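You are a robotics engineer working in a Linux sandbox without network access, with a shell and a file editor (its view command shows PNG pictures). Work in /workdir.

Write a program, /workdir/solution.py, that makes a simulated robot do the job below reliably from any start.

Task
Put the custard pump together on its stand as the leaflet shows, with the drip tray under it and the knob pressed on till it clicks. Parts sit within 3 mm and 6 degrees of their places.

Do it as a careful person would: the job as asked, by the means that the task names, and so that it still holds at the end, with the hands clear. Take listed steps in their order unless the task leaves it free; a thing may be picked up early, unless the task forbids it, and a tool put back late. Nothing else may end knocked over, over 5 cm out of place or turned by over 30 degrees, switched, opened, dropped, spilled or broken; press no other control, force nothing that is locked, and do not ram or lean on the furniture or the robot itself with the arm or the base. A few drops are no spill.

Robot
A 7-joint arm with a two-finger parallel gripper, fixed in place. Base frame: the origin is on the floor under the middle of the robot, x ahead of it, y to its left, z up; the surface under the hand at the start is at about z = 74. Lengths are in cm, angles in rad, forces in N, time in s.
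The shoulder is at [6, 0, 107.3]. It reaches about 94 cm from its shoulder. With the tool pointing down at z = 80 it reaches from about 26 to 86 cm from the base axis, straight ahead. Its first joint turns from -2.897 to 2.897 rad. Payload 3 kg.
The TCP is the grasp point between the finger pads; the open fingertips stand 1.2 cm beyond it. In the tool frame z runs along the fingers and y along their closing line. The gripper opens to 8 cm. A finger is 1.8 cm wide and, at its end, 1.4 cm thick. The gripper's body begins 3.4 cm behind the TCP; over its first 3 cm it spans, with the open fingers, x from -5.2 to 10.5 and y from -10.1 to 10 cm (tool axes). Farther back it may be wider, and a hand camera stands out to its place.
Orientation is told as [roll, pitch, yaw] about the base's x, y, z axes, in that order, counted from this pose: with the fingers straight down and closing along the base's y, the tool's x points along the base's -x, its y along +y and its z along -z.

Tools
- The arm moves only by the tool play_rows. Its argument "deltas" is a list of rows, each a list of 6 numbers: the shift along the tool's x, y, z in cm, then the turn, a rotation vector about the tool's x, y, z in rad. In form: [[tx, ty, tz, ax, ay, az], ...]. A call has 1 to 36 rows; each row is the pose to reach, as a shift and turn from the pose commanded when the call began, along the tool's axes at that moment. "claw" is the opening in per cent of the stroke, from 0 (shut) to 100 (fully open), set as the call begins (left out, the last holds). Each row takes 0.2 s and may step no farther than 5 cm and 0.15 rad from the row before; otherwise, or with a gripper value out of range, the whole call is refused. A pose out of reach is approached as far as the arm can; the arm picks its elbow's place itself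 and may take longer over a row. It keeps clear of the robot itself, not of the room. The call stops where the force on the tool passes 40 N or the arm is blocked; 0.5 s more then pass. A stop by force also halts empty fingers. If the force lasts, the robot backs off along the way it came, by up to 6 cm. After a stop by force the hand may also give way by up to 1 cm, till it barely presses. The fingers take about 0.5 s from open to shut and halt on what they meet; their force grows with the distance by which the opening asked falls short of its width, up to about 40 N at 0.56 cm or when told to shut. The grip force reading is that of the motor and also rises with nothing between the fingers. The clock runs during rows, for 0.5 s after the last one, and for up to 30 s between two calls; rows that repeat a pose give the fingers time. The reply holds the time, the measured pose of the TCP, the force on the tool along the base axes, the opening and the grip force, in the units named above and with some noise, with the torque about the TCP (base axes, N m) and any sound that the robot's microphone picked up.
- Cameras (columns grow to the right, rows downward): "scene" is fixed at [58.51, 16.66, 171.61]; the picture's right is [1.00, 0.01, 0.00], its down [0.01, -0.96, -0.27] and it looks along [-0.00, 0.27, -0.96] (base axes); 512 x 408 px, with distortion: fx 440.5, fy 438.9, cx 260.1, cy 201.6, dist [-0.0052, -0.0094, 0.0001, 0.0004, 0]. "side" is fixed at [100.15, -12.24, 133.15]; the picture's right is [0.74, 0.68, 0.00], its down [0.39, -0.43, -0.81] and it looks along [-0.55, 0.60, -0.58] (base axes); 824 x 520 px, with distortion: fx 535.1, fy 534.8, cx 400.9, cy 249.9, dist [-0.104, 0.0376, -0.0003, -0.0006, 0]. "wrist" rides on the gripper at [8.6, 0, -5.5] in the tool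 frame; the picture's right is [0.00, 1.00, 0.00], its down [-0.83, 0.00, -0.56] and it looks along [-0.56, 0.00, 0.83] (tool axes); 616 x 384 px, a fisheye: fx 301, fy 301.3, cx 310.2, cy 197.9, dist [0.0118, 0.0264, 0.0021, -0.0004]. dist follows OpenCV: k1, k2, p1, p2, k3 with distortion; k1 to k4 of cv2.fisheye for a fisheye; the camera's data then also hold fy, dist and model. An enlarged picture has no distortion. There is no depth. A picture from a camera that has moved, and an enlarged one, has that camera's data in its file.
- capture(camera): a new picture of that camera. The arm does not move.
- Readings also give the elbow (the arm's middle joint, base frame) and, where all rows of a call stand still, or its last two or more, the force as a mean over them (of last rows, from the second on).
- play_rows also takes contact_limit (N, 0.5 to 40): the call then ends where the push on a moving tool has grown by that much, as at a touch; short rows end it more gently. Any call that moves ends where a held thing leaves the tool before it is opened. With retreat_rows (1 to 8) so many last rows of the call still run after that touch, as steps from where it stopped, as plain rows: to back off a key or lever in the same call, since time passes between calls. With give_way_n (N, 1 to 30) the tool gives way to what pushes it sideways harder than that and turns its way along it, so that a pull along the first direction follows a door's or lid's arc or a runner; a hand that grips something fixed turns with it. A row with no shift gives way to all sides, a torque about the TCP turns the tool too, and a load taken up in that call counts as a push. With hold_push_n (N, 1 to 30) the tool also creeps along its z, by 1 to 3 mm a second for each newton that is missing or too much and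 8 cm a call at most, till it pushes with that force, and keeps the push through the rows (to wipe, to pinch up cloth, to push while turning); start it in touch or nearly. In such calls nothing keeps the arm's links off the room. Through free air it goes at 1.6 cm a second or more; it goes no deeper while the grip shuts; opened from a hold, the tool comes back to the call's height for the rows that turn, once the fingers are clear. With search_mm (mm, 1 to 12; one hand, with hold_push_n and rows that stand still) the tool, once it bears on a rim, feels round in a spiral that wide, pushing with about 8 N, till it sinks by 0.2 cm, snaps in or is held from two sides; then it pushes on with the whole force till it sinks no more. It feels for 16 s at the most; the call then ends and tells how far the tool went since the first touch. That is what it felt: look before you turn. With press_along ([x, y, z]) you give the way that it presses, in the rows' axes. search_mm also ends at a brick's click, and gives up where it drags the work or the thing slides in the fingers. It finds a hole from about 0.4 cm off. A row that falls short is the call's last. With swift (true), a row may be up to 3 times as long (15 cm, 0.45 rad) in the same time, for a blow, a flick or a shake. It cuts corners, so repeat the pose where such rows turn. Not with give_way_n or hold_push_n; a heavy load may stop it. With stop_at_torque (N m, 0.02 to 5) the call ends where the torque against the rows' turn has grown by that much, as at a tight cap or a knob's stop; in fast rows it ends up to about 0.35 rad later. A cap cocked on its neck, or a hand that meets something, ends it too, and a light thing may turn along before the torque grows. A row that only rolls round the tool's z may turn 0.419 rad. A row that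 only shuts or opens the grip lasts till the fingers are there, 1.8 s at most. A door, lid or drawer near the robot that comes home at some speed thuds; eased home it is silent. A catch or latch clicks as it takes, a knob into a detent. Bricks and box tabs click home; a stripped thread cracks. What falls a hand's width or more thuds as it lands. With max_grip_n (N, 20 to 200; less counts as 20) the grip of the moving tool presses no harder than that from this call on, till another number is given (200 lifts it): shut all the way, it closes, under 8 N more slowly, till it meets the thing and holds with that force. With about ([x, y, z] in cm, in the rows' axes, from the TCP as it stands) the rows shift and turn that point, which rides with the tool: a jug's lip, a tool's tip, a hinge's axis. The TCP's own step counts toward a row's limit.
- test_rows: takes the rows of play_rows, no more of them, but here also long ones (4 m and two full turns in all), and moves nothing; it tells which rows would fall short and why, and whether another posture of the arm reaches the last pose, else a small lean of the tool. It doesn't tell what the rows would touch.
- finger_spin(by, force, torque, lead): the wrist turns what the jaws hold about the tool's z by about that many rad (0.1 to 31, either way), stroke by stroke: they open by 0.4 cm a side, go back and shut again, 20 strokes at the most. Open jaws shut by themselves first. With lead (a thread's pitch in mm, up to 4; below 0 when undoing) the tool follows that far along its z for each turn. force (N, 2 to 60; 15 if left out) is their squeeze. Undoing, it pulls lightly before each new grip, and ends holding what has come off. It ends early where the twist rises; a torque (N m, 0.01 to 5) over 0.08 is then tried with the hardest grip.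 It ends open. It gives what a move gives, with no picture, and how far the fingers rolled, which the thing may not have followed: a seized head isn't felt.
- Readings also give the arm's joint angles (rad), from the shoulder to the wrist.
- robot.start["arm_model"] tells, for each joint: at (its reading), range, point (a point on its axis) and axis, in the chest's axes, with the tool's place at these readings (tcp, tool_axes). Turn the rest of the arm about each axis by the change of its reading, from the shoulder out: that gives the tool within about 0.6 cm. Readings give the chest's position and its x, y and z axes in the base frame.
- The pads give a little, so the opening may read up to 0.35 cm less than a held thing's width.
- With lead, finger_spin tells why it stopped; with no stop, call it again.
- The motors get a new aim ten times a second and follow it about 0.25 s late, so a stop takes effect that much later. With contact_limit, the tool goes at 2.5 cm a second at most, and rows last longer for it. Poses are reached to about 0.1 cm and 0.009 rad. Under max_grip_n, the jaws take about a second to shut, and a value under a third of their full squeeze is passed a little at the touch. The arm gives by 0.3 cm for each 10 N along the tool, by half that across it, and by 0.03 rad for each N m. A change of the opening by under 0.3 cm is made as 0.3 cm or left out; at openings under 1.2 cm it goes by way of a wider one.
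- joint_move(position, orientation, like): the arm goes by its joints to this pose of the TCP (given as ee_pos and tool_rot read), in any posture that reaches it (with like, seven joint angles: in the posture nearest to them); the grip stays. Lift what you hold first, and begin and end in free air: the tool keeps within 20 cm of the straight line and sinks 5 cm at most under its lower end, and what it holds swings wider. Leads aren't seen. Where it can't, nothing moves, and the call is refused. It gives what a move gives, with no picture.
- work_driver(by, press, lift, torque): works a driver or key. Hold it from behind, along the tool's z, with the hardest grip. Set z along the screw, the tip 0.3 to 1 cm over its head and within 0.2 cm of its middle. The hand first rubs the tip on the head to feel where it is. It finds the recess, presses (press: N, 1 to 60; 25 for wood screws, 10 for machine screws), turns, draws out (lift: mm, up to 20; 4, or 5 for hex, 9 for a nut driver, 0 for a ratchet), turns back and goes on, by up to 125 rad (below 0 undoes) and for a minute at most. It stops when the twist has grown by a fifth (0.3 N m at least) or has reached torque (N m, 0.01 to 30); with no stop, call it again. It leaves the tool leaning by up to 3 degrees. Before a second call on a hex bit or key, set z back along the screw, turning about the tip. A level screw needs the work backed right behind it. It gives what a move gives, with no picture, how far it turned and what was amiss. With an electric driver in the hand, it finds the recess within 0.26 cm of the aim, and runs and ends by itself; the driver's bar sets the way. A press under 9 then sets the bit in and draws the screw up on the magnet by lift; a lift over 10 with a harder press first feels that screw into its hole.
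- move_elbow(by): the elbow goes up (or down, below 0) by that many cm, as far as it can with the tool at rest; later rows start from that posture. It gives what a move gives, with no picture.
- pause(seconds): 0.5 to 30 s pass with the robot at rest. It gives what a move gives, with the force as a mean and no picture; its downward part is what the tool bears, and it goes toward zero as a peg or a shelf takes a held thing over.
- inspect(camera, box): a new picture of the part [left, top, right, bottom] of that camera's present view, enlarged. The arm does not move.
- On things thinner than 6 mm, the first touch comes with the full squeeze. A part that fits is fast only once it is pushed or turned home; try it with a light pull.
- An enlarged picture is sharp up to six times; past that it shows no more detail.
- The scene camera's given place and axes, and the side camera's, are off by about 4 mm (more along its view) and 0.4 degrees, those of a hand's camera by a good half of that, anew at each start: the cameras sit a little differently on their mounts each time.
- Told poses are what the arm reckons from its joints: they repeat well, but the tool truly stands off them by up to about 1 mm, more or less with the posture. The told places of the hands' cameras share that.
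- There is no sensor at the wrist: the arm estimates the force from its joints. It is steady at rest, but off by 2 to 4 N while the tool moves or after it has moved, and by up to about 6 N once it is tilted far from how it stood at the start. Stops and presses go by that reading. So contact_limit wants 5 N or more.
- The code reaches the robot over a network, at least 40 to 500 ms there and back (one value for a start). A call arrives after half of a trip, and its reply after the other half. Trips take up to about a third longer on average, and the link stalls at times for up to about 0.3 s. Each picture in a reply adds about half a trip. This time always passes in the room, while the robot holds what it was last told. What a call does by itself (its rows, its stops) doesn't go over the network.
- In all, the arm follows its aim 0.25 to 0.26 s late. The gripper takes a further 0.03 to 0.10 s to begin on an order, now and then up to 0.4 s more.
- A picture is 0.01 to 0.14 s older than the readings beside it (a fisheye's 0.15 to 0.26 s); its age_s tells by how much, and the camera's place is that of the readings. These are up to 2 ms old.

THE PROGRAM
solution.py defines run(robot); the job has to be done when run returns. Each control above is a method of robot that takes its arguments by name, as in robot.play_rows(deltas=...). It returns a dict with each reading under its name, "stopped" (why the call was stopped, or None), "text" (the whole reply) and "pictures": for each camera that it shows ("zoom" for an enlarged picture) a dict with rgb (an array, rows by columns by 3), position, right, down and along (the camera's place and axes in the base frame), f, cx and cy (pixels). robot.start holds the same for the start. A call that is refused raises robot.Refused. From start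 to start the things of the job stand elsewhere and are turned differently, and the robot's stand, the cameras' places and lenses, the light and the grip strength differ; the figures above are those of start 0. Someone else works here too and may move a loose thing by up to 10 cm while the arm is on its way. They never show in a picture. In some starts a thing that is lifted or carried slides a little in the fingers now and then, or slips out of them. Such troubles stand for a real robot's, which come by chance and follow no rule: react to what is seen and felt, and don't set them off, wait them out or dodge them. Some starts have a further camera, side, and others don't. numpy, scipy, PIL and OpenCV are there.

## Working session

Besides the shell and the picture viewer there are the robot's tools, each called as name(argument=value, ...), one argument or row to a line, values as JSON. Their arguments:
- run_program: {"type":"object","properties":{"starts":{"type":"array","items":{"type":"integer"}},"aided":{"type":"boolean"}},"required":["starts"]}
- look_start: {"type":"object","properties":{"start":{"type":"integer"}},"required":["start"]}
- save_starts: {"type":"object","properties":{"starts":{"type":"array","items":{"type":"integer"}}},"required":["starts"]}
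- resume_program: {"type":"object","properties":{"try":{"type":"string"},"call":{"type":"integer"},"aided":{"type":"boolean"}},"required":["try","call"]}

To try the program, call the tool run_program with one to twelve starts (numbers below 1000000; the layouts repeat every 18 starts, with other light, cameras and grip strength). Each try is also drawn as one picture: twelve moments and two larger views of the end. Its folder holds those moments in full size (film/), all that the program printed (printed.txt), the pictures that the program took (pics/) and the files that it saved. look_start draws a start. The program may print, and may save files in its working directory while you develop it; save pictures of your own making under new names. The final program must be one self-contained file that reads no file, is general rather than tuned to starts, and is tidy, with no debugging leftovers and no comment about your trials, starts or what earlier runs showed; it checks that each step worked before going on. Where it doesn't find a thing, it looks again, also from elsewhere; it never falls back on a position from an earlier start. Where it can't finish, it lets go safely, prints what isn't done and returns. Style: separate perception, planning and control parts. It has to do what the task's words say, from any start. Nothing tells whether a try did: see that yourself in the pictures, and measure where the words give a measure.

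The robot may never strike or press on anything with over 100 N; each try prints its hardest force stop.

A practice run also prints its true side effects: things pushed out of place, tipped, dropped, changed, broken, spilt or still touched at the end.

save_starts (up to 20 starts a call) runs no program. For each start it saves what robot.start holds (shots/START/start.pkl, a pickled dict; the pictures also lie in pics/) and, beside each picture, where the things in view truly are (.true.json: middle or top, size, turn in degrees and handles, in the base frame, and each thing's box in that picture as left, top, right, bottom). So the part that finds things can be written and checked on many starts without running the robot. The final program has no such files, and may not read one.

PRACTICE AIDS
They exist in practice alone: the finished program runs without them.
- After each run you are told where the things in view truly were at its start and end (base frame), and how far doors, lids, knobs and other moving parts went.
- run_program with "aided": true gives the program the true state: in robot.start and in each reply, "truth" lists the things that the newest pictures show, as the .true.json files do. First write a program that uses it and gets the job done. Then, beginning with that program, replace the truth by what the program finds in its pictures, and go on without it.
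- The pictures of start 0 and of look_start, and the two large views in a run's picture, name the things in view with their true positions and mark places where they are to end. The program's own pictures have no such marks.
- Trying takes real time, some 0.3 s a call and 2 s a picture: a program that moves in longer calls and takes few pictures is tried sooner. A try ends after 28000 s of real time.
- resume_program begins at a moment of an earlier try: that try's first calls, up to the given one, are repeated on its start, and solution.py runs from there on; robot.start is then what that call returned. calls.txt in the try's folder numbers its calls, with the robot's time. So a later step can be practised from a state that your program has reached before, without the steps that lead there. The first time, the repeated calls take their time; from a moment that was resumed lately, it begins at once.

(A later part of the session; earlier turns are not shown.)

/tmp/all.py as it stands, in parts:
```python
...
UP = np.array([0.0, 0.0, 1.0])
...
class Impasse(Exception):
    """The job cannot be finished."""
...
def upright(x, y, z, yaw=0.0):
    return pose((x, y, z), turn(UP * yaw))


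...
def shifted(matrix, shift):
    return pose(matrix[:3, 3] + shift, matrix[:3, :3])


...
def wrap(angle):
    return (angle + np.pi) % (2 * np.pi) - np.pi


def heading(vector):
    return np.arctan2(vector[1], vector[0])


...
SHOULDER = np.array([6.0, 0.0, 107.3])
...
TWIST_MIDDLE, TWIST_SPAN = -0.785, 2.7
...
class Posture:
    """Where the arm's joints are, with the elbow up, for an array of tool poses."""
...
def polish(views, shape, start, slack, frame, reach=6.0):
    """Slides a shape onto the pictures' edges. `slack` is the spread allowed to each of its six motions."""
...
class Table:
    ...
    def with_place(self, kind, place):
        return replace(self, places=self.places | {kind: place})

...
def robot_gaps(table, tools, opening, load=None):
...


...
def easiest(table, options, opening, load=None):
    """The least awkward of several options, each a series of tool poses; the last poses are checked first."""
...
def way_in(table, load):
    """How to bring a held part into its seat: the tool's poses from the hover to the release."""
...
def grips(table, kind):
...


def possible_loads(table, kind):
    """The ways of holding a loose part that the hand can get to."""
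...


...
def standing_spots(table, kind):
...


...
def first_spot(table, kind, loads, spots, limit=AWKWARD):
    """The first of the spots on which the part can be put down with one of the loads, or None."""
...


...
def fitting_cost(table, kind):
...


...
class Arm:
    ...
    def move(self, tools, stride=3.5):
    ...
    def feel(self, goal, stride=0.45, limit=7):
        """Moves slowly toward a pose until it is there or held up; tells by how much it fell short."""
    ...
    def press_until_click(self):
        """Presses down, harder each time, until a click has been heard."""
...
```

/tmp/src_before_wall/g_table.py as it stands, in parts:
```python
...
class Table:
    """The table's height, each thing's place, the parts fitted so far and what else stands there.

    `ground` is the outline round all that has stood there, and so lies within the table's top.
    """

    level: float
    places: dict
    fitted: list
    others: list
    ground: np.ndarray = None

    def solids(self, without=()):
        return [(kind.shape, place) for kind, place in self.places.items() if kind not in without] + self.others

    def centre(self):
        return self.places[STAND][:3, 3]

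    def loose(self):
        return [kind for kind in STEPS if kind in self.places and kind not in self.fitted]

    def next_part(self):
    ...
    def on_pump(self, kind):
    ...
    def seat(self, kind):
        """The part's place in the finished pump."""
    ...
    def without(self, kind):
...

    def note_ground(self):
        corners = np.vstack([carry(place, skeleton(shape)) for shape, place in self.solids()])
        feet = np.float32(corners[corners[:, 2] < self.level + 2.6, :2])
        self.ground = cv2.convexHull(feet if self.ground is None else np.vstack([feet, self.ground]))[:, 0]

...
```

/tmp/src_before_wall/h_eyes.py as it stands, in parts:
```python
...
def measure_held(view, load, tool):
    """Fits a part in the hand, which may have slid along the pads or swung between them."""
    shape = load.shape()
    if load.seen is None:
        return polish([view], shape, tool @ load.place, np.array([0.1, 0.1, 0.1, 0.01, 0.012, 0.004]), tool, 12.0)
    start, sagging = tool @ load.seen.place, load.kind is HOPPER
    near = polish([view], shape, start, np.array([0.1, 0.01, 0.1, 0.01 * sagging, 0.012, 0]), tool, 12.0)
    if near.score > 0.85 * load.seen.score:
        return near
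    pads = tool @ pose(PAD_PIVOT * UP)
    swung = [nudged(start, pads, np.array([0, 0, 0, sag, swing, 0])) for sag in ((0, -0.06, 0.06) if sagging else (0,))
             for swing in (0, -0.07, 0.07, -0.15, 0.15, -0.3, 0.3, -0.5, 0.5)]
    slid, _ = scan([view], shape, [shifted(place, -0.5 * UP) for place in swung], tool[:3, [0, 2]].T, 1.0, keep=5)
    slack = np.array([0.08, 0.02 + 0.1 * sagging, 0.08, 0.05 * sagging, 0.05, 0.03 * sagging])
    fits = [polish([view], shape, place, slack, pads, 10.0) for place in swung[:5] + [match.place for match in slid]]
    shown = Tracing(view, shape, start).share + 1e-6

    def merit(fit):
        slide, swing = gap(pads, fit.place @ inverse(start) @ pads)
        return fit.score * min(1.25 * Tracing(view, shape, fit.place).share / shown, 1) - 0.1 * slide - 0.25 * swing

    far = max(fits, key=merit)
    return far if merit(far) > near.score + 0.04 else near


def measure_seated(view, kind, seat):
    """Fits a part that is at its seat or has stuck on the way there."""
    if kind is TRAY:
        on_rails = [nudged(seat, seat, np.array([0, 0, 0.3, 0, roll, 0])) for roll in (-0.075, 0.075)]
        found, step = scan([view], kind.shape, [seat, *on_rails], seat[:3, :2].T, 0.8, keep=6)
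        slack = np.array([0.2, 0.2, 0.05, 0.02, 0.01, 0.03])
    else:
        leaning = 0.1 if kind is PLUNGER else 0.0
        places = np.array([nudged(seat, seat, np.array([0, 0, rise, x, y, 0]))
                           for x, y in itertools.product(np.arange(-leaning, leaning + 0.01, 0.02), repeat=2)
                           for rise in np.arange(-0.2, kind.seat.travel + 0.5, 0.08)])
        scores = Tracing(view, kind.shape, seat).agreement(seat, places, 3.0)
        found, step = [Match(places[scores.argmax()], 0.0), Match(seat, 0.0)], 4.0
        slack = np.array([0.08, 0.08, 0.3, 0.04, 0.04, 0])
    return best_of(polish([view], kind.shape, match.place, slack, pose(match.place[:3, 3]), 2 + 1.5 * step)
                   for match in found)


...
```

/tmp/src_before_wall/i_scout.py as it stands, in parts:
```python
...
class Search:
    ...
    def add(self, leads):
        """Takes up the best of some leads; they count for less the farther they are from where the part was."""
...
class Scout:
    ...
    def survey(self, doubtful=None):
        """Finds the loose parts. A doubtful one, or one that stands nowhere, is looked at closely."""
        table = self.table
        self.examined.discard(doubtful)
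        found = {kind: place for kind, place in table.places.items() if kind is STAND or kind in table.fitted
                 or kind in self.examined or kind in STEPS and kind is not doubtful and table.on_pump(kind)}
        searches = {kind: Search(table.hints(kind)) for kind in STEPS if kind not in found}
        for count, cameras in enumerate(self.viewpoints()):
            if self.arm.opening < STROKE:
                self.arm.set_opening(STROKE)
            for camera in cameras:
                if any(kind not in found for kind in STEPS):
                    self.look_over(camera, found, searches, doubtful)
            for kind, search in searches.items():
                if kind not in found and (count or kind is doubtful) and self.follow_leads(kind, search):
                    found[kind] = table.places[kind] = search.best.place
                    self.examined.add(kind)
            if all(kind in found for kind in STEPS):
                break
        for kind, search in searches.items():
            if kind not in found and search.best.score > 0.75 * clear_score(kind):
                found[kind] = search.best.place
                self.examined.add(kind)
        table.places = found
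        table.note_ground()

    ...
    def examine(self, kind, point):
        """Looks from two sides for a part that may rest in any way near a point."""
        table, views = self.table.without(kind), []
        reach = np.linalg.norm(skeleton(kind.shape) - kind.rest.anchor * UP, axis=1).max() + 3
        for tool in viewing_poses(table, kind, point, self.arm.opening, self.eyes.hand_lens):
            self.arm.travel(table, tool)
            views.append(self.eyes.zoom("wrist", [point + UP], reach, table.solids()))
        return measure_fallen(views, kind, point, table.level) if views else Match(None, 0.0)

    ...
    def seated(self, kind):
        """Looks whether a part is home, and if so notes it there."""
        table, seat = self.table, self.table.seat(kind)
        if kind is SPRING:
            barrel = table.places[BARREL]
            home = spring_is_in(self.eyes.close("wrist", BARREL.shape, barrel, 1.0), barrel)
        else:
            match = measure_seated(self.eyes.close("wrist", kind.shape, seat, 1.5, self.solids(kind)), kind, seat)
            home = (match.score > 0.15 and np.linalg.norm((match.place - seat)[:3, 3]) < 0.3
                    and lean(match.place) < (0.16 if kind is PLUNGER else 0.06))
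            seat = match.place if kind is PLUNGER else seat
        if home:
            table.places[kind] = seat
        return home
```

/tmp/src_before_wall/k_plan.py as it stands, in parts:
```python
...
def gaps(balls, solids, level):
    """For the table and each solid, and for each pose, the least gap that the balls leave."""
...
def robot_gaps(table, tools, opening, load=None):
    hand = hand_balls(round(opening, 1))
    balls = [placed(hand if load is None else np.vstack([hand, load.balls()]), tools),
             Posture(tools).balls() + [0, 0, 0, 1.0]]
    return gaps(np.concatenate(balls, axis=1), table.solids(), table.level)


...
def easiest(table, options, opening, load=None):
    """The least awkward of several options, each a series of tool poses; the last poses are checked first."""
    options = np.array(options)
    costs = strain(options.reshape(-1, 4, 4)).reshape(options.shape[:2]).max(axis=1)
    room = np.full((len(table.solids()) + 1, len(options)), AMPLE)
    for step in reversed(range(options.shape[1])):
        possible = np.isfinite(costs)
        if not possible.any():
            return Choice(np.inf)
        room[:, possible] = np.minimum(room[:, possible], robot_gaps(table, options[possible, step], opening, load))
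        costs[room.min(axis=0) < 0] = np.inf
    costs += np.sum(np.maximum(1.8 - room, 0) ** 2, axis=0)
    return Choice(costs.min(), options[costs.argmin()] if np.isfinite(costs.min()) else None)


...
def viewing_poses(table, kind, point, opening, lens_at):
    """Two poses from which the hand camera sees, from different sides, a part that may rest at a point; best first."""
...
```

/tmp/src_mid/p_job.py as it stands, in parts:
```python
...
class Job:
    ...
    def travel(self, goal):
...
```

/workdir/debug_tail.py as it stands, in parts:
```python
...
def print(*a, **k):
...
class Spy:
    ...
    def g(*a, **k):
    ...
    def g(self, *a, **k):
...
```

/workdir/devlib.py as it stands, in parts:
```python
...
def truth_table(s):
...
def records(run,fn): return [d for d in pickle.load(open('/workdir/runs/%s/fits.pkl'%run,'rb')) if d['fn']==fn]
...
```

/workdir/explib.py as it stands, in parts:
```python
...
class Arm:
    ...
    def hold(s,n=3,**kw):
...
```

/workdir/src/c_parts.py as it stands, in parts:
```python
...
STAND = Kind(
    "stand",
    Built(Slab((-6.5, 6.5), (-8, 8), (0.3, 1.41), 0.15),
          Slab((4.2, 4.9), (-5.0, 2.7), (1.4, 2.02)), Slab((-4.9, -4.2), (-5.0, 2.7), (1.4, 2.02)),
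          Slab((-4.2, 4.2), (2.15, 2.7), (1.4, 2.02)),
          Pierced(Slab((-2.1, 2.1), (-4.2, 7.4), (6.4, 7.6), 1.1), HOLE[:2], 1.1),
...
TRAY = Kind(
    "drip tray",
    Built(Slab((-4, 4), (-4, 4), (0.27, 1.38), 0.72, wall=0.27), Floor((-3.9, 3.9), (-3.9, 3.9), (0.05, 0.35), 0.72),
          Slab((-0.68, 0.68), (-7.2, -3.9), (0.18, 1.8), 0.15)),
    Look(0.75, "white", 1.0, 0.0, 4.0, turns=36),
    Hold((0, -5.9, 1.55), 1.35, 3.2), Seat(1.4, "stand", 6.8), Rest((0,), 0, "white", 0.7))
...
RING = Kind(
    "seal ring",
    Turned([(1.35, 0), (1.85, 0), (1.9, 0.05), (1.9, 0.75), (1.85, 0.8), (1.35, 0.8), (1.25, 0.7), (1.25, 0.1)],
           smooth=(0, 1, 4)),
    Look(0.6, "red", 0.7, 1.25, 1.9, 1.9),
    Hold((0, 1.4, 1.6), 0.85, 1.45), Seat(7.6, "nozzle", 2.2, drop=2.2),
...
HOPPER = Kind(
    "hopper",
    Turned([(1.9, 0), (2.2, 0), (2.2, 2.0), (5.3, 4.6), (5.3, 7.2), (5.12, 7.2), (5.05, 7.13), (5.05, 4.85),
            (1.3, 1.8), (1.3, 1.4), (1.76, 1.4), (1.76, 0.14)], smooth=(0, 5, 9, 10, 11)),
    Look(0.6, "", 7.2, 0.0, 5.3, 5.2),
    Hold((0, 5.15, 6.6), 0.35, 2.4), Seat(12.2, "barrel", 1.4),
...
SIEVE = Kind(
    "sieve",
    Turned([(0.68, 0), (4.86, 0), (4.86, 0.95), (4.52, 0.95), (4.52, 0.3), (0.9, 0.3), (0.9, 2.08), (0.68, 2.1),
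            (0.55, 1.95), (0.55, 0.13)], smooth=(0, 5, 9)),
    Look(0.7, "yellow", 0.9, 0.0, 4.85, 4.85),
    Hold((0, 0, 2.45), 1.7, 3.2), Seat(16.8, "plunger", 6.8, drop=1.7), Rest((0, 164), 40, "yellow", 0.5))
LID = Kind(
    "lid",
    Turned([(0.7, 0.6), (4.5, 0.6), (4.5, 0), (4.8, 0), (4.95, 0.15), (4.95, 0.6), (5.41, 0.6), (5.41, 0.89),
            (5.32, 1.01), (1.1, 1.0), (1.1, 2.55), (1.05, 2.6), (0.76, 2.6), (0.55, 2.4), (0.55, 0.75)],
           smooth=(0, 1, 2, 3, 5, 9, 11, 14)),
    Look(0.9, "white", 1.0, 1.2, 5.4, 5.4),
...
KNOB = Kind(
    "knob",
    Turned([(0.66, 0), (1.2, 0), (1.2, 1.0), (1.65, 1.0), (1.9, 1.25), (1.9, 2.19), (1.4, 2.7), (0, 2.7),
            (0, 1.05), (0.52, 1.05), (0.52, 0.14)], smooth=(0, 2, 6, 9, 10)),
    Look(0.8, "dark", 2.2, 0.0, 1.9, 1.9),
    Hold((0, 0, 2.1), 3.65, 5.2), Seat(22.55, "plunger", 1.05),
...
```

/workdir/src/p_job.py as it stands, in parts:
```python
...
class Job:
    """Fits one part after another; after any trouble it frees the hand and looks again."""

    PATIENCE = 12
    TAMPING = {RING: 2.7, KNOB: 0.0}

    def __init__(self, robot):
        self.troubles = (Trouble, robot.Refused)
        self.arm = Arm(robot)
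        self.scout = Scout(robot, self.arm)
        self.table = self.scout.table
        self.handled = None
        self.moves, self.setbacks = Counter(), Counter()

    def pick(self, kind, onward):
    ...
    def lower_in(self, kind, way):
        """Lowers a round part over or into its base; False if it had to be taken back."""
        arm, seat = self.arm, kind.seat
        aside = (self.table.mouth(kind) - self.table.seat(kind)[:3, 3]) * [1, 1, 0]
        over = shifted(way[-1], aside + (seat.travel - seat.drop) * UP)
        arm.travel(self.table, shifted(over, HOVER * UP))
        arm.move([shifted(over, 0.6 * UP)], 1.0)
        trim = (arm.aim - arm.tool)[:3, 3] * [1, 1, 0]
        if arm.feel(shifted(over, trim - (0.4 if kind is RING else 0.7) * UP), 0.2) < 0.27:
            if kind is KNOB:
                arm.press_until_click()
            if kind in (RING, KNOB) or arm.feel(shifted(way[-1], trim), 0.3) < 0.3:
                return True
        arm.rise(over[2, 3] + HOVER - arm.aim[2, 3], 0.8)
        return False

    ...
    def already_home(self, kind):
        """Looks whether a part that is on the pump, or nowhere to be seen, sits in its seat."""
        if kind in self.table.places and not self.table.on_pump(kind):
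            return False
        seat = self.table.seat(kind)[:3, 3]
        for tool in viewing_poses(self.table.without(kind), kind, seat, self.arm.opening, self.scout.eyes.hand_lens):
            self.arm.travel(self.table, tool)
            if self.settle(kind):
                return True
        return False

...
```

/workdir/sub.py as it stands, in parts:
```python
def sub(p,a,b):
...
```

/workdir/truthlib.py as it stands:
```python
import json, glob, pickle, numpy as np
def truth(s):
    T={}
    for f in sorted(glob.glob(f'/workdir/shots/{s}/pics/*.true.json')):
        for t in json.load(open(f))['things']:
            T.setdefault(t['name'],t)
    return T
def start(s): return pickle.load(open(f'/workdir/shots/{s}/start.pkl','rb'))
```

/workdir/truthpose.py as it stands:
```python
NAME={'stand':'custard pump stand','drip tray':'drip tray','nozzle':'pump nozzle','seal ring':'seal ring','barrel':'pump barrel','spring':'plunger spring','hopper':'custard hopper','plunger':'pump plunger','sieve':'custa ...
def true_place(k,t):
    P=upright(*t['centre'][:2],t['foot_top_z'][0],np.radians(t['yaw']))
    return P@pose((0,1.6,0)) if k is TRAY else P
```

```bash
cd /workdir && python3 - <<'E'
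from sub import sub
# ring: no sliding across the finger that is inside it
sub('h_eyes.py','''    start, sagging = tool @ load.seen.place, load.kind is HOPPER
    near = polish([view], shape, start, np.array([0.1, 0.01, 0.1, 0.01 * sagging, 0.012, 0]), tool, 12.0)
''','''    start, sagging = tool @ load.seen.place, load.kind is HOPPER
    sideways = 0.0 if load.hold is RING.hold else 0.1
    near = polish([view], shape, start, np.array([sideways, 0.01, 0.1, 0.01 * sagging, 0.012, 0]), tool, 12.0)
''')
sub('h_eyes.py','''for rise in np.arange(-0.2, kind.seat.travel + 0.5, 0.08)])''','''for rise in np.arange(-1.0, kind.seat.travel + 0.5, 0.08)])''')
sub('p_job.py','''        if arm.feel(shifted(over, trim - (0.4 if kind is RING else 0.7) * UP), 0.2) < 0.27:
            if kind is KNOB:
                arm.press_until_click()
            if kind in (RING, KNOB) or arm.feel(shifted(way[-1], trim), 0.3) < 0.3:
                return True
''','''        depth, leeway = (0.45, 0.2) if kind is RING else (0.7, 0.3)
        for count, probe in enumerate(self.PROBES @ over[:3, :2].T * [1, 1, 0]):
            if count:
                arm.move([shifted(arm.aim, 0.4 * UP), shifted(over, trim + probe + 0.3 * UP)], 0.4)
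            if arm.feel(shifted(over, trim + probe - depth * UP), 0.2) < leeway:
                if kind is KNOB:
                    arm.press_until_click()
                if kind in (RING, KNOB) or arm.feel(shifted(way[-1], trim + probe), 0.3) < 0.3:
                    return True
                break
''')
sub('p_job.py','''    TAMPING = {RING: 2.7, KNOB: 0.0}
''','''    TAMPING = {RING: 2.7, KNOB: 0.0}
    PROBES = 0.15 * np.array([(0, 0), (1, 0), (-1, 0), (0, 1), (0, -1)])
''')
sub('i_scout.py','''            home = (match.score > 0.15 and np''','''            home = (match.score > (0.2 if kind in (SIEVE, LID) else 0.28) and np''')
# keep-outs
sub('g_table.py','''    `ground` is the outline round all that has stood there, and so lies within the table's top.
''','''    `ground` is the outline round all that has stood there, and so lies within the table's top.
    `maybe` holds solids that need not be there, but that the arm keeps clear of.
''')
sub('g_table.py','''    ground: np.ndarray = None
''','''    ground: np.ndarray = None
    maybe: tuple = ()
''')
sub('g_table.py','''    def centre(self):''','''    def obstacles(self):
        return [*self.solids(), *self.maybe]

    def centre(self):''')
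sub('g_table.py','''    def note_ground(self):''','''    def doubting(self, kind):
        """The table on which a part may or may not be at its place, and the next one anywhere on its way in."""
        due = self.next_part()
        maybe = [(due.shape, shifted(self.seat(due), rise * UP)) for rise in (0, due.seat.travel + 1)]
        return replace(self.without(kind), maybe=maybe + ([(kind.shape, self.places[kind])] if kind in self.places else []))

    def note_ground(self):''')
sub('k_plan.py','''    return gaps(np.concatenate(balls, axis=1), table.solids(), table.level)''','''    return gaps(np.concatenate(balls, axis=1), table.obstacles(), table.level)''')
sub('k_plan.py','''len(table.solids()) + 1''','''len(table.obstacles()) + 1''')
sub('i_scout.py','''        table, views = self.table.without(kind), []''','''        table, views = self.table.doubting(kind), []''')
sub('i_scout.py','''                self.examined.add(kind)
        table.places = found
''','''                self.examined.add(kind)
            elif kind not in found and kind is not table.next_part() and kind in table.places and table.on_pump(kind):
                raise Impasse(f"the {kind.name} was on the pump and cannot be made out")
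        table.places = found
''')
sub('p_job.py','''        seat = self.table.seat(kind)[:3, 3]
        for tool in viewing_poses(self.table.without(kind), kind, seat, self.arm.opening, self.scout.eyes.hand_lens):
            self.arm.travel(self.table, tool)
''','''        table = self.table.doubting(kind)
        for tool in viewing_poses(table, kind, table.seat(kind)[:3, 3], self.arm.opening, self.scout.eyes.hand_lens):
            self.arm.travel(table, tool)
''')
E
for s in 25 29 18; do echo "=== $s"; grep -av "find wide\|find zoom\|inspect\|capture\|strays\|joint\[\|   placed [^d]" runs/026_start$s/log.txt | grep -av "^  #.*play_.*q3=[-0-9.]* $" | head -48 | cut -c1-175; done
```

```text
=== 25
FREE_HAND  (after #3)
SURVEY None (after #3)
   resting plunger 0.01 moved [ 0.09 -0.15 -0.  ] err [-4.03  3.95 -0.  ] tilt 0.0/0
   resting plunger 0.40 moved [ 0.03 -0.05  0.  ] err [-0.6 -0.2  0. ] tilt 0.0/0
   placed drip tray (array([60.7, 30. , 74. ]), 'err [-0.58 -0.13  0.  ] tilt 0.0/0 yaw 0.3')
CALIBRATE  (after #19)
   mount [ 0.08  0.02 -0.33] [-0.02  0.02 -0.09] place [35.49 51.23 73.99] wobble 0.016
   preparation ('knob', array([45.2, 42.4, 74. ]), 0) cpu 0.8
PUT_ASIDE knob (after #42)
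PICK knob (after #42)
   resting knob 0.49 moved [ 0.02  0.06 -0.04] err [0.07 0.03 0.  ] tilt 0.0/0
   held knob 0.29/0.00 slid [-0.04  0.01  0.02] turn [-0.11 -0.14 -0.  ] err [-0.04 -0.02 -0.12] tilt 0.3/0 nom err [-0.01 -0.   -0.1 ] 
   held knob 0.43/0.29 slid [-0.03 -0.01 -0.05] turn [ 0.   -0.25 -0.  ] err [ 0.02  0.03 -0.1 ] tilt 0.4/0 nom err [-0.03 -0.01 -0.12] 
   resting knob 0.51 moved [ 0.08  0.03 -0.01] err [0.02 0.05 0.03] tilt 0.0/0
   preparation None cpu 3.6
FIT drip tray (after #60)
PICK drip tray (after #60)
   resting drip tray 0.54 moved [ 0.03  0.   -0.05] err [ 0.03  0.02 -0.06] tilt 0.0/0 yaw 0.1
   held drip tray 0.47/0.00 slid [ 0.02 -0.05  0.05] turn [ 0.1  -0.13  0.01] err [ 0.07  0.01 -0.1 ] tilt 0.1/0 yaw 0.1 nom err [ 0.01 -0.   -0.06] 
  #70 play_[20]  t110 [57.52, 34.87, 85.46] F[-0.1, -1.9, -1.5] w0.00/32 q3=0.04 stopped in row 3: the held thing left the tool; the commanded pose is now the measured one
Looking again: the drip tray has slipped out of the fingers.
FREE_HAND  (after #70)
SURVEY drip tray (after #72)
   resting plunger 0.40 moved [-0.  0.  0.] err [-0.01 -0.05 -0.01] tilt 0.0/0
   resting plunger 0.01 moved [ 0.06 -0.11 -0.  ] err [-3.43  4.1  -0.01] tilt 0.0/0
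EXAMINE drip tray (after #83)
   fallen drip tray 0.56 lead [60.6 31.2 74. ] err [ 0.03 -0.04 -0.01] tilt 0.0/0 yaw 0.4 cpu 35
   placed drip tray (array([60.6, 31.2, 74. ]), 'err [ 0.03 -0.04 -0.01] tilt 0.0/0 yaw 0.4')
   preparation None cpu 3.6
FIT drip tray (after #90)
PICK drip tray (after #90)
   resting drip tray 0.53 moved [ 0.02  0.02 -0.04] err [ 0.05 -0.01 -0.05] tilt 0.0/0 yaw 0.3
   held drip tray 0.47/0.00 slid [ 0.01 -0.02  0.05] turn [ 0.03 -0.05  0.17] err [ 0.09 -0.   -0.1 ] tilt 0.1/0 yaw -0.2 nom err [ 0.06 -0.01 -0.05] 
  #100 play_[20]  t188 [56.9, 35.94, 87.95] F[0.3, -1.3, -1.9] w0.00/31 q3=0.05 stopped in row 4: the held thing left the tool; the commanded pose is now the measured one
Looking again: the drip tray has slipped out of the fingers.
FREE_HAND  (after #100)
SURVEY drip tray (after #102)
   resting plunger 0.40 moved [-0. -0.  0.] err [-0.01 -0.05 -0.01] tilt 0.0/0
   resting plunger 0.01 moved [-0.05 -0.28 -0.  ] err [-3.54  3.93 -0.01] tilt 0.0/0
EXAMINE drip tray (after #113)
   fallen drip tray 0.56 lead [59.6 32.6 74. ] err [-0.    0.06 -0.01] tilt 0.0/0 yaw -0.5 cpu 50
   placed drip tray (array([59.7, 32.6, 74. ]), 'err [-0.    0.06 -0.01] tilt 0.0/0 yaw -0.5')
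   preparation None cpu 3.0
FIT drip tray (after #120)
PICK drip tray (after #120)
Looking again: the drip tray cannot be reached.
FREE_HAND  (after #120)
SURVEY drip tray (after #120)
=== 29
FREE_HAND  (after #3)
SURVEY None (after #3)
   resting plunger 0.04 moved [-0.32 -0.14 -0.  ] err [-4.78  3.71 -0.  ] tilt 0.0/0
   resting plunger 0.40 moved [ 0.03 -0.05  0.  ] err [0.07 0.64 0.  ] tilt 0.0/0
   placed drip tray (array([43.1, 21.5, 74. ]), 'err [0.08 0.73 0.  ] tilt 0.0/0 yaw 0.2')
CALIBRATE  (after #17)
   mount [-0.11  0.08 -0.17] [-0.25  0.01  0.32] place [24.23 41.43 73.99] wobble 0.045
   preparation ('drip tray', array([46.1, 18.3, 74. ]), 0) cpu 2.6
PUT_ASIDE drip tray (after #37)
PICK drip tray (after #37)
   resting drip tray 0.47 moved [-0.02  0.06 -0.  ] err [-0.05  0.05 -0.01] tilt 0.0/0 yaw 0.4
   held drip tray 0.38/0.00 slid [ 0.03 -0.03  0.05] turn [ 0.16 -0.07 -0.  ] err [-0.07  0.07 -0.05] tilt 0.4/0 yaw -0.6 nom err [-0.04  0.03 -0.01] 
   held drip tray 0.40/0.38 slid [-0.24  0.    0.05] turn [-0.   -1.86 -0.  ] err [ 0.12  0.01 -0.14] tilt 1.9/0 yaw 0.2 nom err [-0.01 -0.08  0.05] 
   resting drip tray 0.51 moved [-0.29 -0.14 -0.03] err [ 0.04 -0.08 -0.04] tilt 0.0/0 yaw 0.4
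   preparation ('drip tray', array([46.1, 18.3, 74. ]), 0) cpu 4.4
PUT_ASIDE drip tray (after #53)
PICK drip tray (after #53)
   resting drip tray 0.47 moved [-0.02  0.01 -0.  ] err [ 0.02 -0.07 -0.04] tilt 0.0/0 yaw 0.3
   held drip tray 0.29/0.00 slid [-0.09 -0.04  0.19] turn [-0.04  0.97 -0.01] err [ 0.09  0.02 -0.21] tilt 1.0/0 yaw 0.2 nom err [-0.02 -0.02 -0.04] 
   held drip tray 0.30/0.29 slid [0.1  0.   0.45] turn [0.   4.19 0.  ] err [ 0.04 -0.01 -0.62] tilt 5.3/0 yaw 0.2 nom err [-0.04 -0.04 -0.11] 
   resting drip tray 0.47 moved [-0.08  0.06 -0.03] err [-0.05 -0.08 -0.04] tilt 0.0/0 yaw 0.0
   preparation ('drip tray', array([46.1, 18.3, 74. ]), 0) cpu 4.0
PUT_ASIDE drip tray (after #68)
PICK drip tray (after #68)
   resting drip tray 0.48 moved [ 0.03 -0.   -0.01] err [-0.03 -0.08 -0.05] tilt 0.0/0 yaw 0.1
   held drip tray 0.27/0.00 slid [-0.06 -0.01  0.11] turn [-0.02  0.31  0.05] err [-0.03  0.03 -0.15] tilt 0.4/0 yaw 0.1 nom err [-0.08 -0.01 -0.05] 
   held drip tray 0.24/0.27 slid [ 0.01 -0.   -0.03] turn [-0.   -0.21 -0.  ] err [-0.02  0.02 -0.16] tilt 0.4/0 yaw 0.1 nom err [-0.06 -0.02 -0.09] 
   resting drip tray 0.47 moved [-0.08 -0.05 -0.03] err [ 0.03 -0.08 -0.04] tilt 0.0/0 yaw -0.2
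   preparation ('drip tray', array([46.1, 18.3, 74. ]), 0) cpu 3.5
PUT_ASIDE drip tray (after #83)
PICK drip tray (after #83)
   resting drip tray 0.48 moved [ 0.    0.   -0.01] err [ 0.03 -0.08 -0.04] tilt 0.0/0 yaw -0.2
   held drip tray 0.26/0.00 slid [-0.01  0.02  0.12] turn [0.2  1.01 0.  ] err [ 0.02 -0.02 -0.14] tilt 1.0/0 yaw 0.6 nom err [ 0.02 -0.06 -0.04] 
   held drip tray 0.23/0.26 slid [ 0.06 -0.    0.03] turn [0.  0.3 0. ] err [-0.02 -0.04 -0.18] tilt 1.4/0 yaw 0.1 nom err [ 0.01 -0.04 -0.07] 
   resting drip tray 0.47 moved [-0.08 -0.01 -0.03] err [ 0.05 -0.04 -0.04] tilt 0.0/0 yaw 0.0
   preparation ('drip tray', array([46.1, 18.3, 74. ]), 0) cpu 3.8
PUT_ASIDE drip tray (after #98)
PICK drip tray (after #98)
   resting drip tray 0.48 moved [ 0.01 -0.   -0.01] err [ 0.06 -0.05 -0.05] tilt 0.0/0 yaw -0.1
   held drip tray 0.27/0.00 slid [-0.06  0.02  0.1 ] turn [-0.1   0.39  0.03] err [ 0.03  0.08 -0.14] tilt 0.6/0 yaw 1.1 nom err [-0.01  0.03 -0.05] 
   held drip tray 0.24/0.27 slid [-0.03  0.   -0.01] turn [ 0.   -0.12  0.  ] err [-0.05  0.02 -0.09] tilt 0.6/0 yaw 0.1 nom err [-0.1  -0.05 -0.01] 
   resting drip tray 0.48 moved [-0.06 -0.04 -0.03] err [-0.04 -0.07 -0.04] tilt 0.0/0 yaw -0.3
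   preparation ('drip tray', array([46.1, 18.3, 74. ]), 0) cpu 4.5
PUT_ASIDE drip tray (after #113)
PICK drip tray (after #113)
   resting drip tray 0.47 moved [-0.01  0.01 -0.02] err [-0.05 -0.06 -0.05] tilt 0.0/0 yaw -0.3
   held drip tray 0.28/0.00 slid [-0.01  0.02  0.12] turn [-0.04  0.83 -0.1 ] err [ 0.    0.03 -0.14] tilt 0.9/0 yaw 0.7 nom err [-0.01  0.   -0.05] 
   held drip tray 0.34/0.28 slid [-0.08 -0.01  0.65] turn [0.   4.66 0.  ] err [ 0.13  0.07 -0.68] tilt 5.6/0 yaw 0.1 nom err [-0.01 -0.05 -0.07] 
=== 18
FREE_HAND  (after #3)
SURVEY None (after #3)
   resting plunger 0.02 moved [ 0.18 -0.27 -0.  ] err [-3.22  3.73 -0.  ] tilt 0.0/0
   resting plunger 0.38 moved [ 0.   -0.03 -0.  ] err [ 0.51  0.1  -0.  ] tilt 0.0/0
   placed drip tray (array([65.5, 19.3, 74. ]), 'err [ 0.54  0.18 -0.  ] tilt 0.0/0 yaw -0.6')
CALIBRATE  (after #18)
   mount [0.15 0.05 0.1 ] [-0.12 -0.01 -0.03] place [29.75 56.98 73.99] wobble 0.039
   preparation ('drip tray', array([61.1, 24. , 74. ]), 0) cpu 4.2
PUT_ASIDE drip tray (after #37)
PICK drip tray (after #37)
   resting drip tray 0.55 moved [ 0.36 -0.07 -0.02] err [-0.02 -0.   -0.03] tilt 0.0/0 yaw -0.4
   held drip tray 0.51/0.00 slid [-0.01  0.04  0.03] turn [-0.06 -0.1   0.14] err [-0.02  0.   -0.06] tilt 0.2/0 yaw 0.6 nom err [-0.04 -0.02 -0.03] 
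Looking again: the drip tray cannot be put down as it is held.
FREE_HAND  (after #47)
SURVEY drip tray (after #51)
   resting plunger 0.38 moved [-0.  0. -0.] err [-0.42 -0.01 -0.01] tilt 0.0/0
   resting plunger 0.02 moved [ 0.2  -0.14 -0.  ] err [-4.1   3.75 -0.01] tilt 0.0/0
EXAMINE drip tray (after #58)
   fallen drip tray 0.57 lead [55.9 22.6 74.1] err [-0.05  0.   -0.01] tilt 0.0/0 yaw 0.3 cpu 49
   placed drip tray (array([55.9, 22.6, 74. ]), 'err [-0.05  0.   -0.01] tilt 0.0/0 yaw 0.3')
   preparation None cpu 2.9
FIT drip tray (after #64)
PICK drip tray (after #64)
   resting drip tray 0.49 moved [-0.02 -0.01 -0.  ] err [-0.07 -0.01 -0.01] tilt 0.0/0 yaw 0.4
   held drip tray 0.46/0.00 slid [-0.06  0.03  0.03] turn [ 0.24 -0.4  -0.  ] err [-0.09  0.05 -0.04] tilt 0.4/0 yaw 0.1 nom err [-0.06 -0.01 -0.01] 
   held drip tray 0.35/0.46 slid [-0.03 -0.   -0.  ] turn [ 0.   -0.09  0.  ] err [ 0.02  0.13 -0.02] tilt 0.3/0 yaw 0.5 nom err [-0.04  0.06  0.  ] 
   resting stand 0.38 moved [ 0.25 -0.05  0.  ] err [ 0.02  0.06 -0.01] tilt 0.0/0 yaw 0.0
   seated drip tray 0.46 off seat [0.01 0.1  0.07] err [-0.01  0.   -0.04] tilt 0.1/0 yaw -0.1
   HOME True drip tray [48.5, 33.2, 76.4] [75.5, 77.3] 0
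   preparation None cpu 0.6
FIT nozzle (after #85)
PICK nozzle (after #85)
   resting nozzle 0.44 moved [0.25 0.08 0.03] err [-0.01  0.1   0.02] tilt 0.0/0
   held nozzle 0.42/0.00 slid [ 0.02 -0.01 -0.  ] turn [ 0.37 -0.05 -0.  ] err [-0.04  0.03  0.02] tilt 0.7/1 nom err [-0.02  0.03  0.01] 
   held nozzle 0.43/0.42 slid [ 0.05 -0.01  0.03] turn [-0.    0.08 -0.  ] err [-0.06  0.02  0.06] tilt 0.5/0 nom err [-0.02  0.07  0.09] 
   resting stand 0.41 moved [-0.02 -0.01 -0.  ] err [-0.    0.06 -0.01] tilt 0.0/0 yaw -0.1
   seated nozzle 0.50 off seat [ 0.02 -0.02  0.01] err [-0.    0.07 -0.01] tilt 0.1/0
   HOME True nozzle [49.7, 34.0, 81.4] [79.0, 83.8] 0
   preparation None cpu 0.6
FIT seal ring (after #105)
PICK seal ring (after #105)
   resting seal ring 0.52 moved [ 0.36 -0.1   0.01] err [-0.04  0.04 -0.  ] tilt 0.0/0
   shares red [0.24 1.   1.  ]
   held seal ring 0.44/0.00 slid [ 0.12  0.01 -0.09] turn [-0.57  0.31 -0.07] err [-0.13  0.02  0.08] tilt 0.6/0 nom err [-0.02  0.04 -0.  ] 
   shares red [0.   1.   0.98]
   held seal ring 0.39/0.44 slid [-0.01 -0.01 -0.03] turn [-0.    0.16 -0.  ] err [-0.2  -0.04  0.15] tilt 1.0/0 nom err [-0.11  0.01  0.03] 
   resting nozzle 0.51 moved [ 0.03 -0.03  0.02] err [0.01 0.05 0.  ] tilt 0.0/0
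   seated seal ring 0.09 off seat [0.   0.02 1.53] err [-0.19  0.78  0.12] tilt 0.5/57
```

```bash
cd /workdir && cat > tp_tray.py <<'E'
exec(open('/workdir/devlib.py').read())
def detail(t):
    rest=t.without(TRAY); rows=[]
    for price,load,options in grips(t,TRAY):
        take=easiest(t,options,load.hold.opening).cost; w=way_in(rest,load)
        tool=options[0][-1]
        rows.append('%d%s:%.0f+%.0f+%.0f'%(round(np.degrees(np.arcsin(-load.place[0,2]))),'f' if load.place[0,1]*load.place[2,2]>0 else '',price,take,w.cost) if np.isfinite(min(take,w.cost)) else '')
    return ' '.join(r for r in rows if r)
if __name__=='__main__':
  for s in range(18):
    t=truth_table(s); st=t.places[STAND]
    print(s,'stand r%.0f rel yaw %.0f'%(np.hypot(*st[:2,3]),np.degrees(wrap(heading(st[:,1])-heading(st[:3,3]-SHOULDER)))),'tray rel %.0f'%np.degrees(wrap(heading(t.places[TRAY][:,1])-heading(t.places[TRAY][:3,3]-SHOULDER))),detail(t)[:260])
E
python3 tp_tray.py
```

```text
0 stand r62 rel yaw -2 tray rel 119 10f:1+inf+9 -10:1+inf+11 18f:2+7+8 -18:2+7+10 26f:4+6+inf -26:4+6+inf -34:7+5+inf -42:10+4+inf -48:12+4+inf
1 stand r74 rel yaw 5 tray rel -10 0f:0+3+inf 0:0+4+inf 10f:1+4+3 10:1+4+inf -10f:1+3+inf -10:1+5+4 18f:2+5+5 18:2+4+inf -18f:2+3+inf 26f:4+inf+2 26:4+6+inf -26f:4+4+inf -26:4+inf+4 -34f:7+4+inf -42f:10+5+inf
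2 stand r73 rel yaw -0 tray rel -104 10f:1+inf+6 -10:1+inf+7 18f:2+inf+6 18:2+8+inf -18f:2+7+inf -18:2+inf+9 26f:4+inf+8 26:4+9+inf -26f:4+7+inf -26:4+inf+10
3 stand r80 rel yaw 11 tray rel 66 0f:0+4+inf 0:0+4+inf 10f:1+4+3 -10f:1+4+inf -10:1+4+12 18f:2+5+6 -18f:2+4+inf -18:2+5+inf 26f:4+7+14 -26f:4+4+inf -26:4+6+inf 34f:7+inf+13 -34f:7+5+inf -34:7+inf+12 -42f:10+6+inf
4 stand r60 rel yaw 24 tray rel 56 0f:0+3+inf 10f:1+4+13 -10f:1+4+inf -10:1+4+inf 18f:2+5+inf -18f:2+4+inf -18:2+5+inf 26f:4+inf+18 -26f:4+4+inf -26:4+inf+19 -34f:7+5+inf -42f:10+6+inf
5 stand r73 rel yaw 13 tray rel 120 0f:0+5+inf 0:0+5+inf 10f:1+4+4 -10:1+4+inf 18f:2+4+inf -18:2+4+inf 26f:4+4+8 -26:4+4+9 -34:7+4+inf -42:10+4+inf -48:12+4+inf
6 stand r72 rel yaw 5 tray rel 73 0f:0+4+inf 0:0+4+inf 10f:1+5+5 -10f:1+4+inf -10:1+4+7 18f:2+9+8 -18f:2+6+inf -18:2+5+12 -26f:4+7+inf -26:4+inf+7
7 stand r75 rel yaw 92 tray rel -80 0f:0+4+inf 0:0+4+inf 10f:1+4+8 10:1+4+inf -10f:1+4+inf -10:1+4+7 18f:2+inf+10 18:2+4+inf -18f:2+4+inf -18:2+4+10 26f:4+inf+11 26:4+7+inf -26f:4+5+inf -26:4+5+10 34f:7+inf+16 -34f:7+5+inf -34:7+inf+11 -42f:10+7+inf -42:10+inf+12 -48:12+inf+13
8 stand r71 rel yaw 10 tray rel 140 0f:0+4+inf 0:0+3+inf 10f:1+4+9 10:1+4+inf -10f:1+4+inf -10:1+3+12 18f:2+4+13 -18:2+3+inf 26f:4+4+12 -26:4+3+13 -34:7+3+inf -42:10+3+inf -48:12+4+inf
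9 stand r76 rel yaw 13 tray rel -122 0:0+3+inf 10f:1+inf+5 10:1+4+inf -10:1+3+inf 18f:2+inf+10 18:2+5+inf -18f:2+5+inf -18:2+4+inf -26:4+4+inf -34:7+4+12 -42:10+5+inf -48:12+8+inf
10 stand r72 rel yaw -81 tray rel -36 0f:0+3+inf 0:0+4+inf 10f:1+4+inf 10:1+4+inf -10f:1+3+inf -10:1+4+10 18f:2+5+inf 18:2+4+inf -18f:2+4+inf -18:2+5+14 26:4+7+inf -26f:4+4+inf -34f:7+6+inf -42f:10+9+inf
11 stand r64 rel yaw 4 tray rel -109 10f:1+inf+6 10:1+6+inf -10f:1+6+inf 18f:2+inf+2 -18:2+inf+4
12 stand r65 rel yaw 6 tray rel -155 0:0+3+inf 10f:1+inf+12 10:1+3+inf -10:1+3+inf 18:2+5+inf -18:2+4+inf 26f:4+inf+14 -26:4+inf+16
13 stand r74 rel yaw 22 tray rel 93 0f:0+4+inf 0:0+4+inf 10f:1+4+3 10:1+5+inf -10f:1+4+inf -10:1+4+inf 18f:2+4+12 -18f:2+5+inf -18:2+4+inf 26f:4+5+inf -26f:4+6+inf -26:4+4+inf -34f:7+7+inf -34:7+5+inf -42f:10+9+inf -42:10+6+inf -48:12+7+inf
14 stand r76 rel yaw 6 tray rel 115 0f:0+4+inf 0:0+3+inf 10f:1+5+3 10:1+4+inf -10f:1+4+inf -10:1+4+4 18f:2+8+7 18:2+5+inf -18f:2+5+inf -18:2+4+inf 26f:4+inf+5 -26:4+5+6 34f:7+inf+13 -34:7+inf+11
15 stand r71 rel yaw 17 tray rel 91 0f:0+4+inf 0:0+4+inf 10f:1+5+10 10:1+4+inf -10f:1+4+inf -10:1+5+inf 18f:2+6+inf -18f:2+4+inf -18:2+5+inf 26f:4+6+inf -26f:4+5+inf -26:4+6+inf -34f:7+6+inf -34:7+6+inf -42f:10+7+inf -42:10+6+inf -48:12+6+inf
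16 stand r76 rel yaw -0 tray rel -142 0:0+3+inf 10f:1+inf+3 10:1+4+inf -10:1+3+4 18f:2+inf+3 -18:2+3+10 26f:4+inf+2 -26:4+3+4 34f:7+inf+12 -34:7+4+11 -42:10+6+inf
17 stand r75 rel yaw 11 tray rel -153 0:0+3+inf 10f:1+inf+9 10:1+3+inf -10:1+3+inf 18f:2+inf+11 18:2+4+inf -18:2+4+inf 26:4+7+inf -34:7+inf+14
```

```bash
cd /workdir && cat > tp2.py <<'E'
exec(open('/workdir/tp_tray.py').read().split("if __name__")[0])
def why(t,tools,opening):
    P=Posture(tools); g=robot_gaps(t,tools,opening); names=['table']+[k.name for k in t.places]+['other']*9
    return 'spare %.1f roll %.2f bend %.2f twist %.2f '%(P.spare.min(),np.abs(P.joints[:,4]).max(),P.joints[:,5].min(),np.abs(P.joints[:,6]-TWIST_MIDDLE).max())+' '.join('%s %.1f'%(n,x) for n,x in zip(names,g.min(axis=1)) if x<1.2)
t=truth_table(11); r=records('026_start29','resting'); t.places[TRAY]=[d for d in r if d['kind']=='drip tray'][2]['out']
print(t.places[TRAY][:3,3], detail(t))
for price,load,options in list(grips(t,TRAY))[2:10]: print('  ',round(price,1),why(t,options[0],3.2))
t=truth_table(7); t.places[TRAY]=records('026_start25','fallen')[1]['out']; t.places[KNOB]=upright(45.2,42.4,74)
print(t.places[TRAY][:3,3], detail(t))
for price,load,options in list(grips(t,TRAY))[0:12]: print('  ',round(price,1),why(t,options[0],3.2))
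print([(s[:2,3].round(), first_spot(t,TRAY,list(possible_loads(t,TRAY)),[s]) is not None, round(fitting_cost(t.with_place(TRAY,s),TRAY))if np.isfinite(fitting_cost(t.with_place(TRAY,s),TRAY)) else 'inf') for s in standing_spots(t,TRAY)][:20])
E
python3 tp2.py
```

```text
[45.82 18.19 73.96] 0f:0+4+inf 0:0+5+inf 10f:1+inf+6 10:1+5+inf -10f:1+4+inf 18f:2+inf+2 18:2+5+inf -18f:2+4+inf -18:2+inf+4 26:4+7+inf -26f:4+4+inf -34f:7+4+inf -42f:10+5+inf
   1.0 spare 37.1 roll 1.18 bend -0.22 twist 0.99 table 0.2 drip tray 0.8
   1.0 spare 37.4 roll 0.17 bend 0.33 twist 2.59 table 0.2 drip tray 0.8
   1.0 spare 37.4 roll 0.17 bend 0.33 twist 0.60 table 0.2 drip tray 0.8
   1.0 spare 37.1 roll 1.18 bend -0.22 twist 2.53 table 0.2 drip tray 0.8
   2.3 spare 44.0 roll 0.73 bend -0.45 twist 0.94 table 0.2 drip tray 0.8
   2.3 spare 34.6 roll 0.18 bend 0.54 twist 2.55 table 0.2 drip tray 0.7
   2.3 spare 34.6 roll 0.18 bend 0.54 twist 0.64 table 0.2 drip tray 0.7
   2.3 spare 44.0 roll 0.73 bend -0.45 twist 2.53 table 0.2 drip tray 0.8
[59.67 32.59 73.99] 10f:1+inf+8 -10:1+inf+7 18f:2+inf+11 -18:2+inf+10 26f:4+inf+12 -26:4+inf+11 34f:7+inf+16 -34:7+inf+11 -42:10+inf+12 -48:12+inf+13
   0.0 spare 17.2 roll 0.00 bend 0.52 twist 2.34 table 0.2 stand -0.2 drip tray 0.8
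   0.0 spare 17.2 roll 0.00 bend 0.52 twist 0.80 table 0.2 stand -0.2 drip tray 0.8
   1.0 spare 16.9 roll 0.32 bend 0.56 twist 2.63 table 0.3 stand -0.2 drip tray 0.8
   1.0 spare 16.8 roll 0.32 bend 0.57 twist 1.09 table 0.3 stand -0.3 drip tray 0.8
   1.0 spare 16.8 roll 0.32 bend 0.57 twist 2.10 table 0.3 stand -0.3 drip tray 0.8
   1.0 spare 16.9 roll 0.32 bend 0.56 twist 0.55 table 0.3 stand -0.2 drip tray 0.8
   2.3 spare 16.3 roll 0.53 bend 0.64 twist 2.83 table 0.3 stand -0.5 drip tray 0.8
   2.3 spare 16.2 roll 0.52 bend 0.65 twist 1.28 table 0.3 stand -0.3 drip tray 0.7
   2.3 spare 16.2 roll 0.52 bend 0.65 twist 1.93 table 0.3 stand -0.3 drip tray 0.7
   2.3 spare 16.3 roll 0.53 bend 0.64 twist 0.38 table 0.3 stand -0.5 drip tray 0.8
   4.2 spare 15.5 roll 0.69 bend 0.74 twist 2.98 table 0.3 stand -1.6 drip tray 0.8
   4.2 spare 15.3 roll 0.68 bend 0.75 twist 1.42 table 0.3 stand -0.3 drip tray 0.0
[(array([55., 27.]), False, 12), (array([54., 26.]), False, 12), (array([56., 28.]), False, 13), (array([53., 31.]), False, 12), (array([52., 30.]), False, 12), (array([54., 32.]), False, 12), (array([59., 31.]), False, 'inf'), (array([58., 30.]), False, 'inf'), (array([60., 32.]), False, 'inf'), (array([59., 25.]), False, 'inf'), (array([58., 24.]), False, 'inf'), (array([60., 26.]), False, 19)]
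```

```bash
cd /workdir && ls runs/026_start25/film | head -20; python3 mont.py /tmp/m.png 2 700 $(ls runs/026_start25/pics/*scene*.png | sed -n '4p') $(ls runs/026_start29/pics/*scene*.png | sed -n '2p')
```

```text
00_0s.png
01_22s.png
02_47s.png
03_94s.png
04_120s.png
05_193s.png
06_257s.png
07_370s.png
08_483s.png
09_651s.png
10_758s.png
11_813s.png
```

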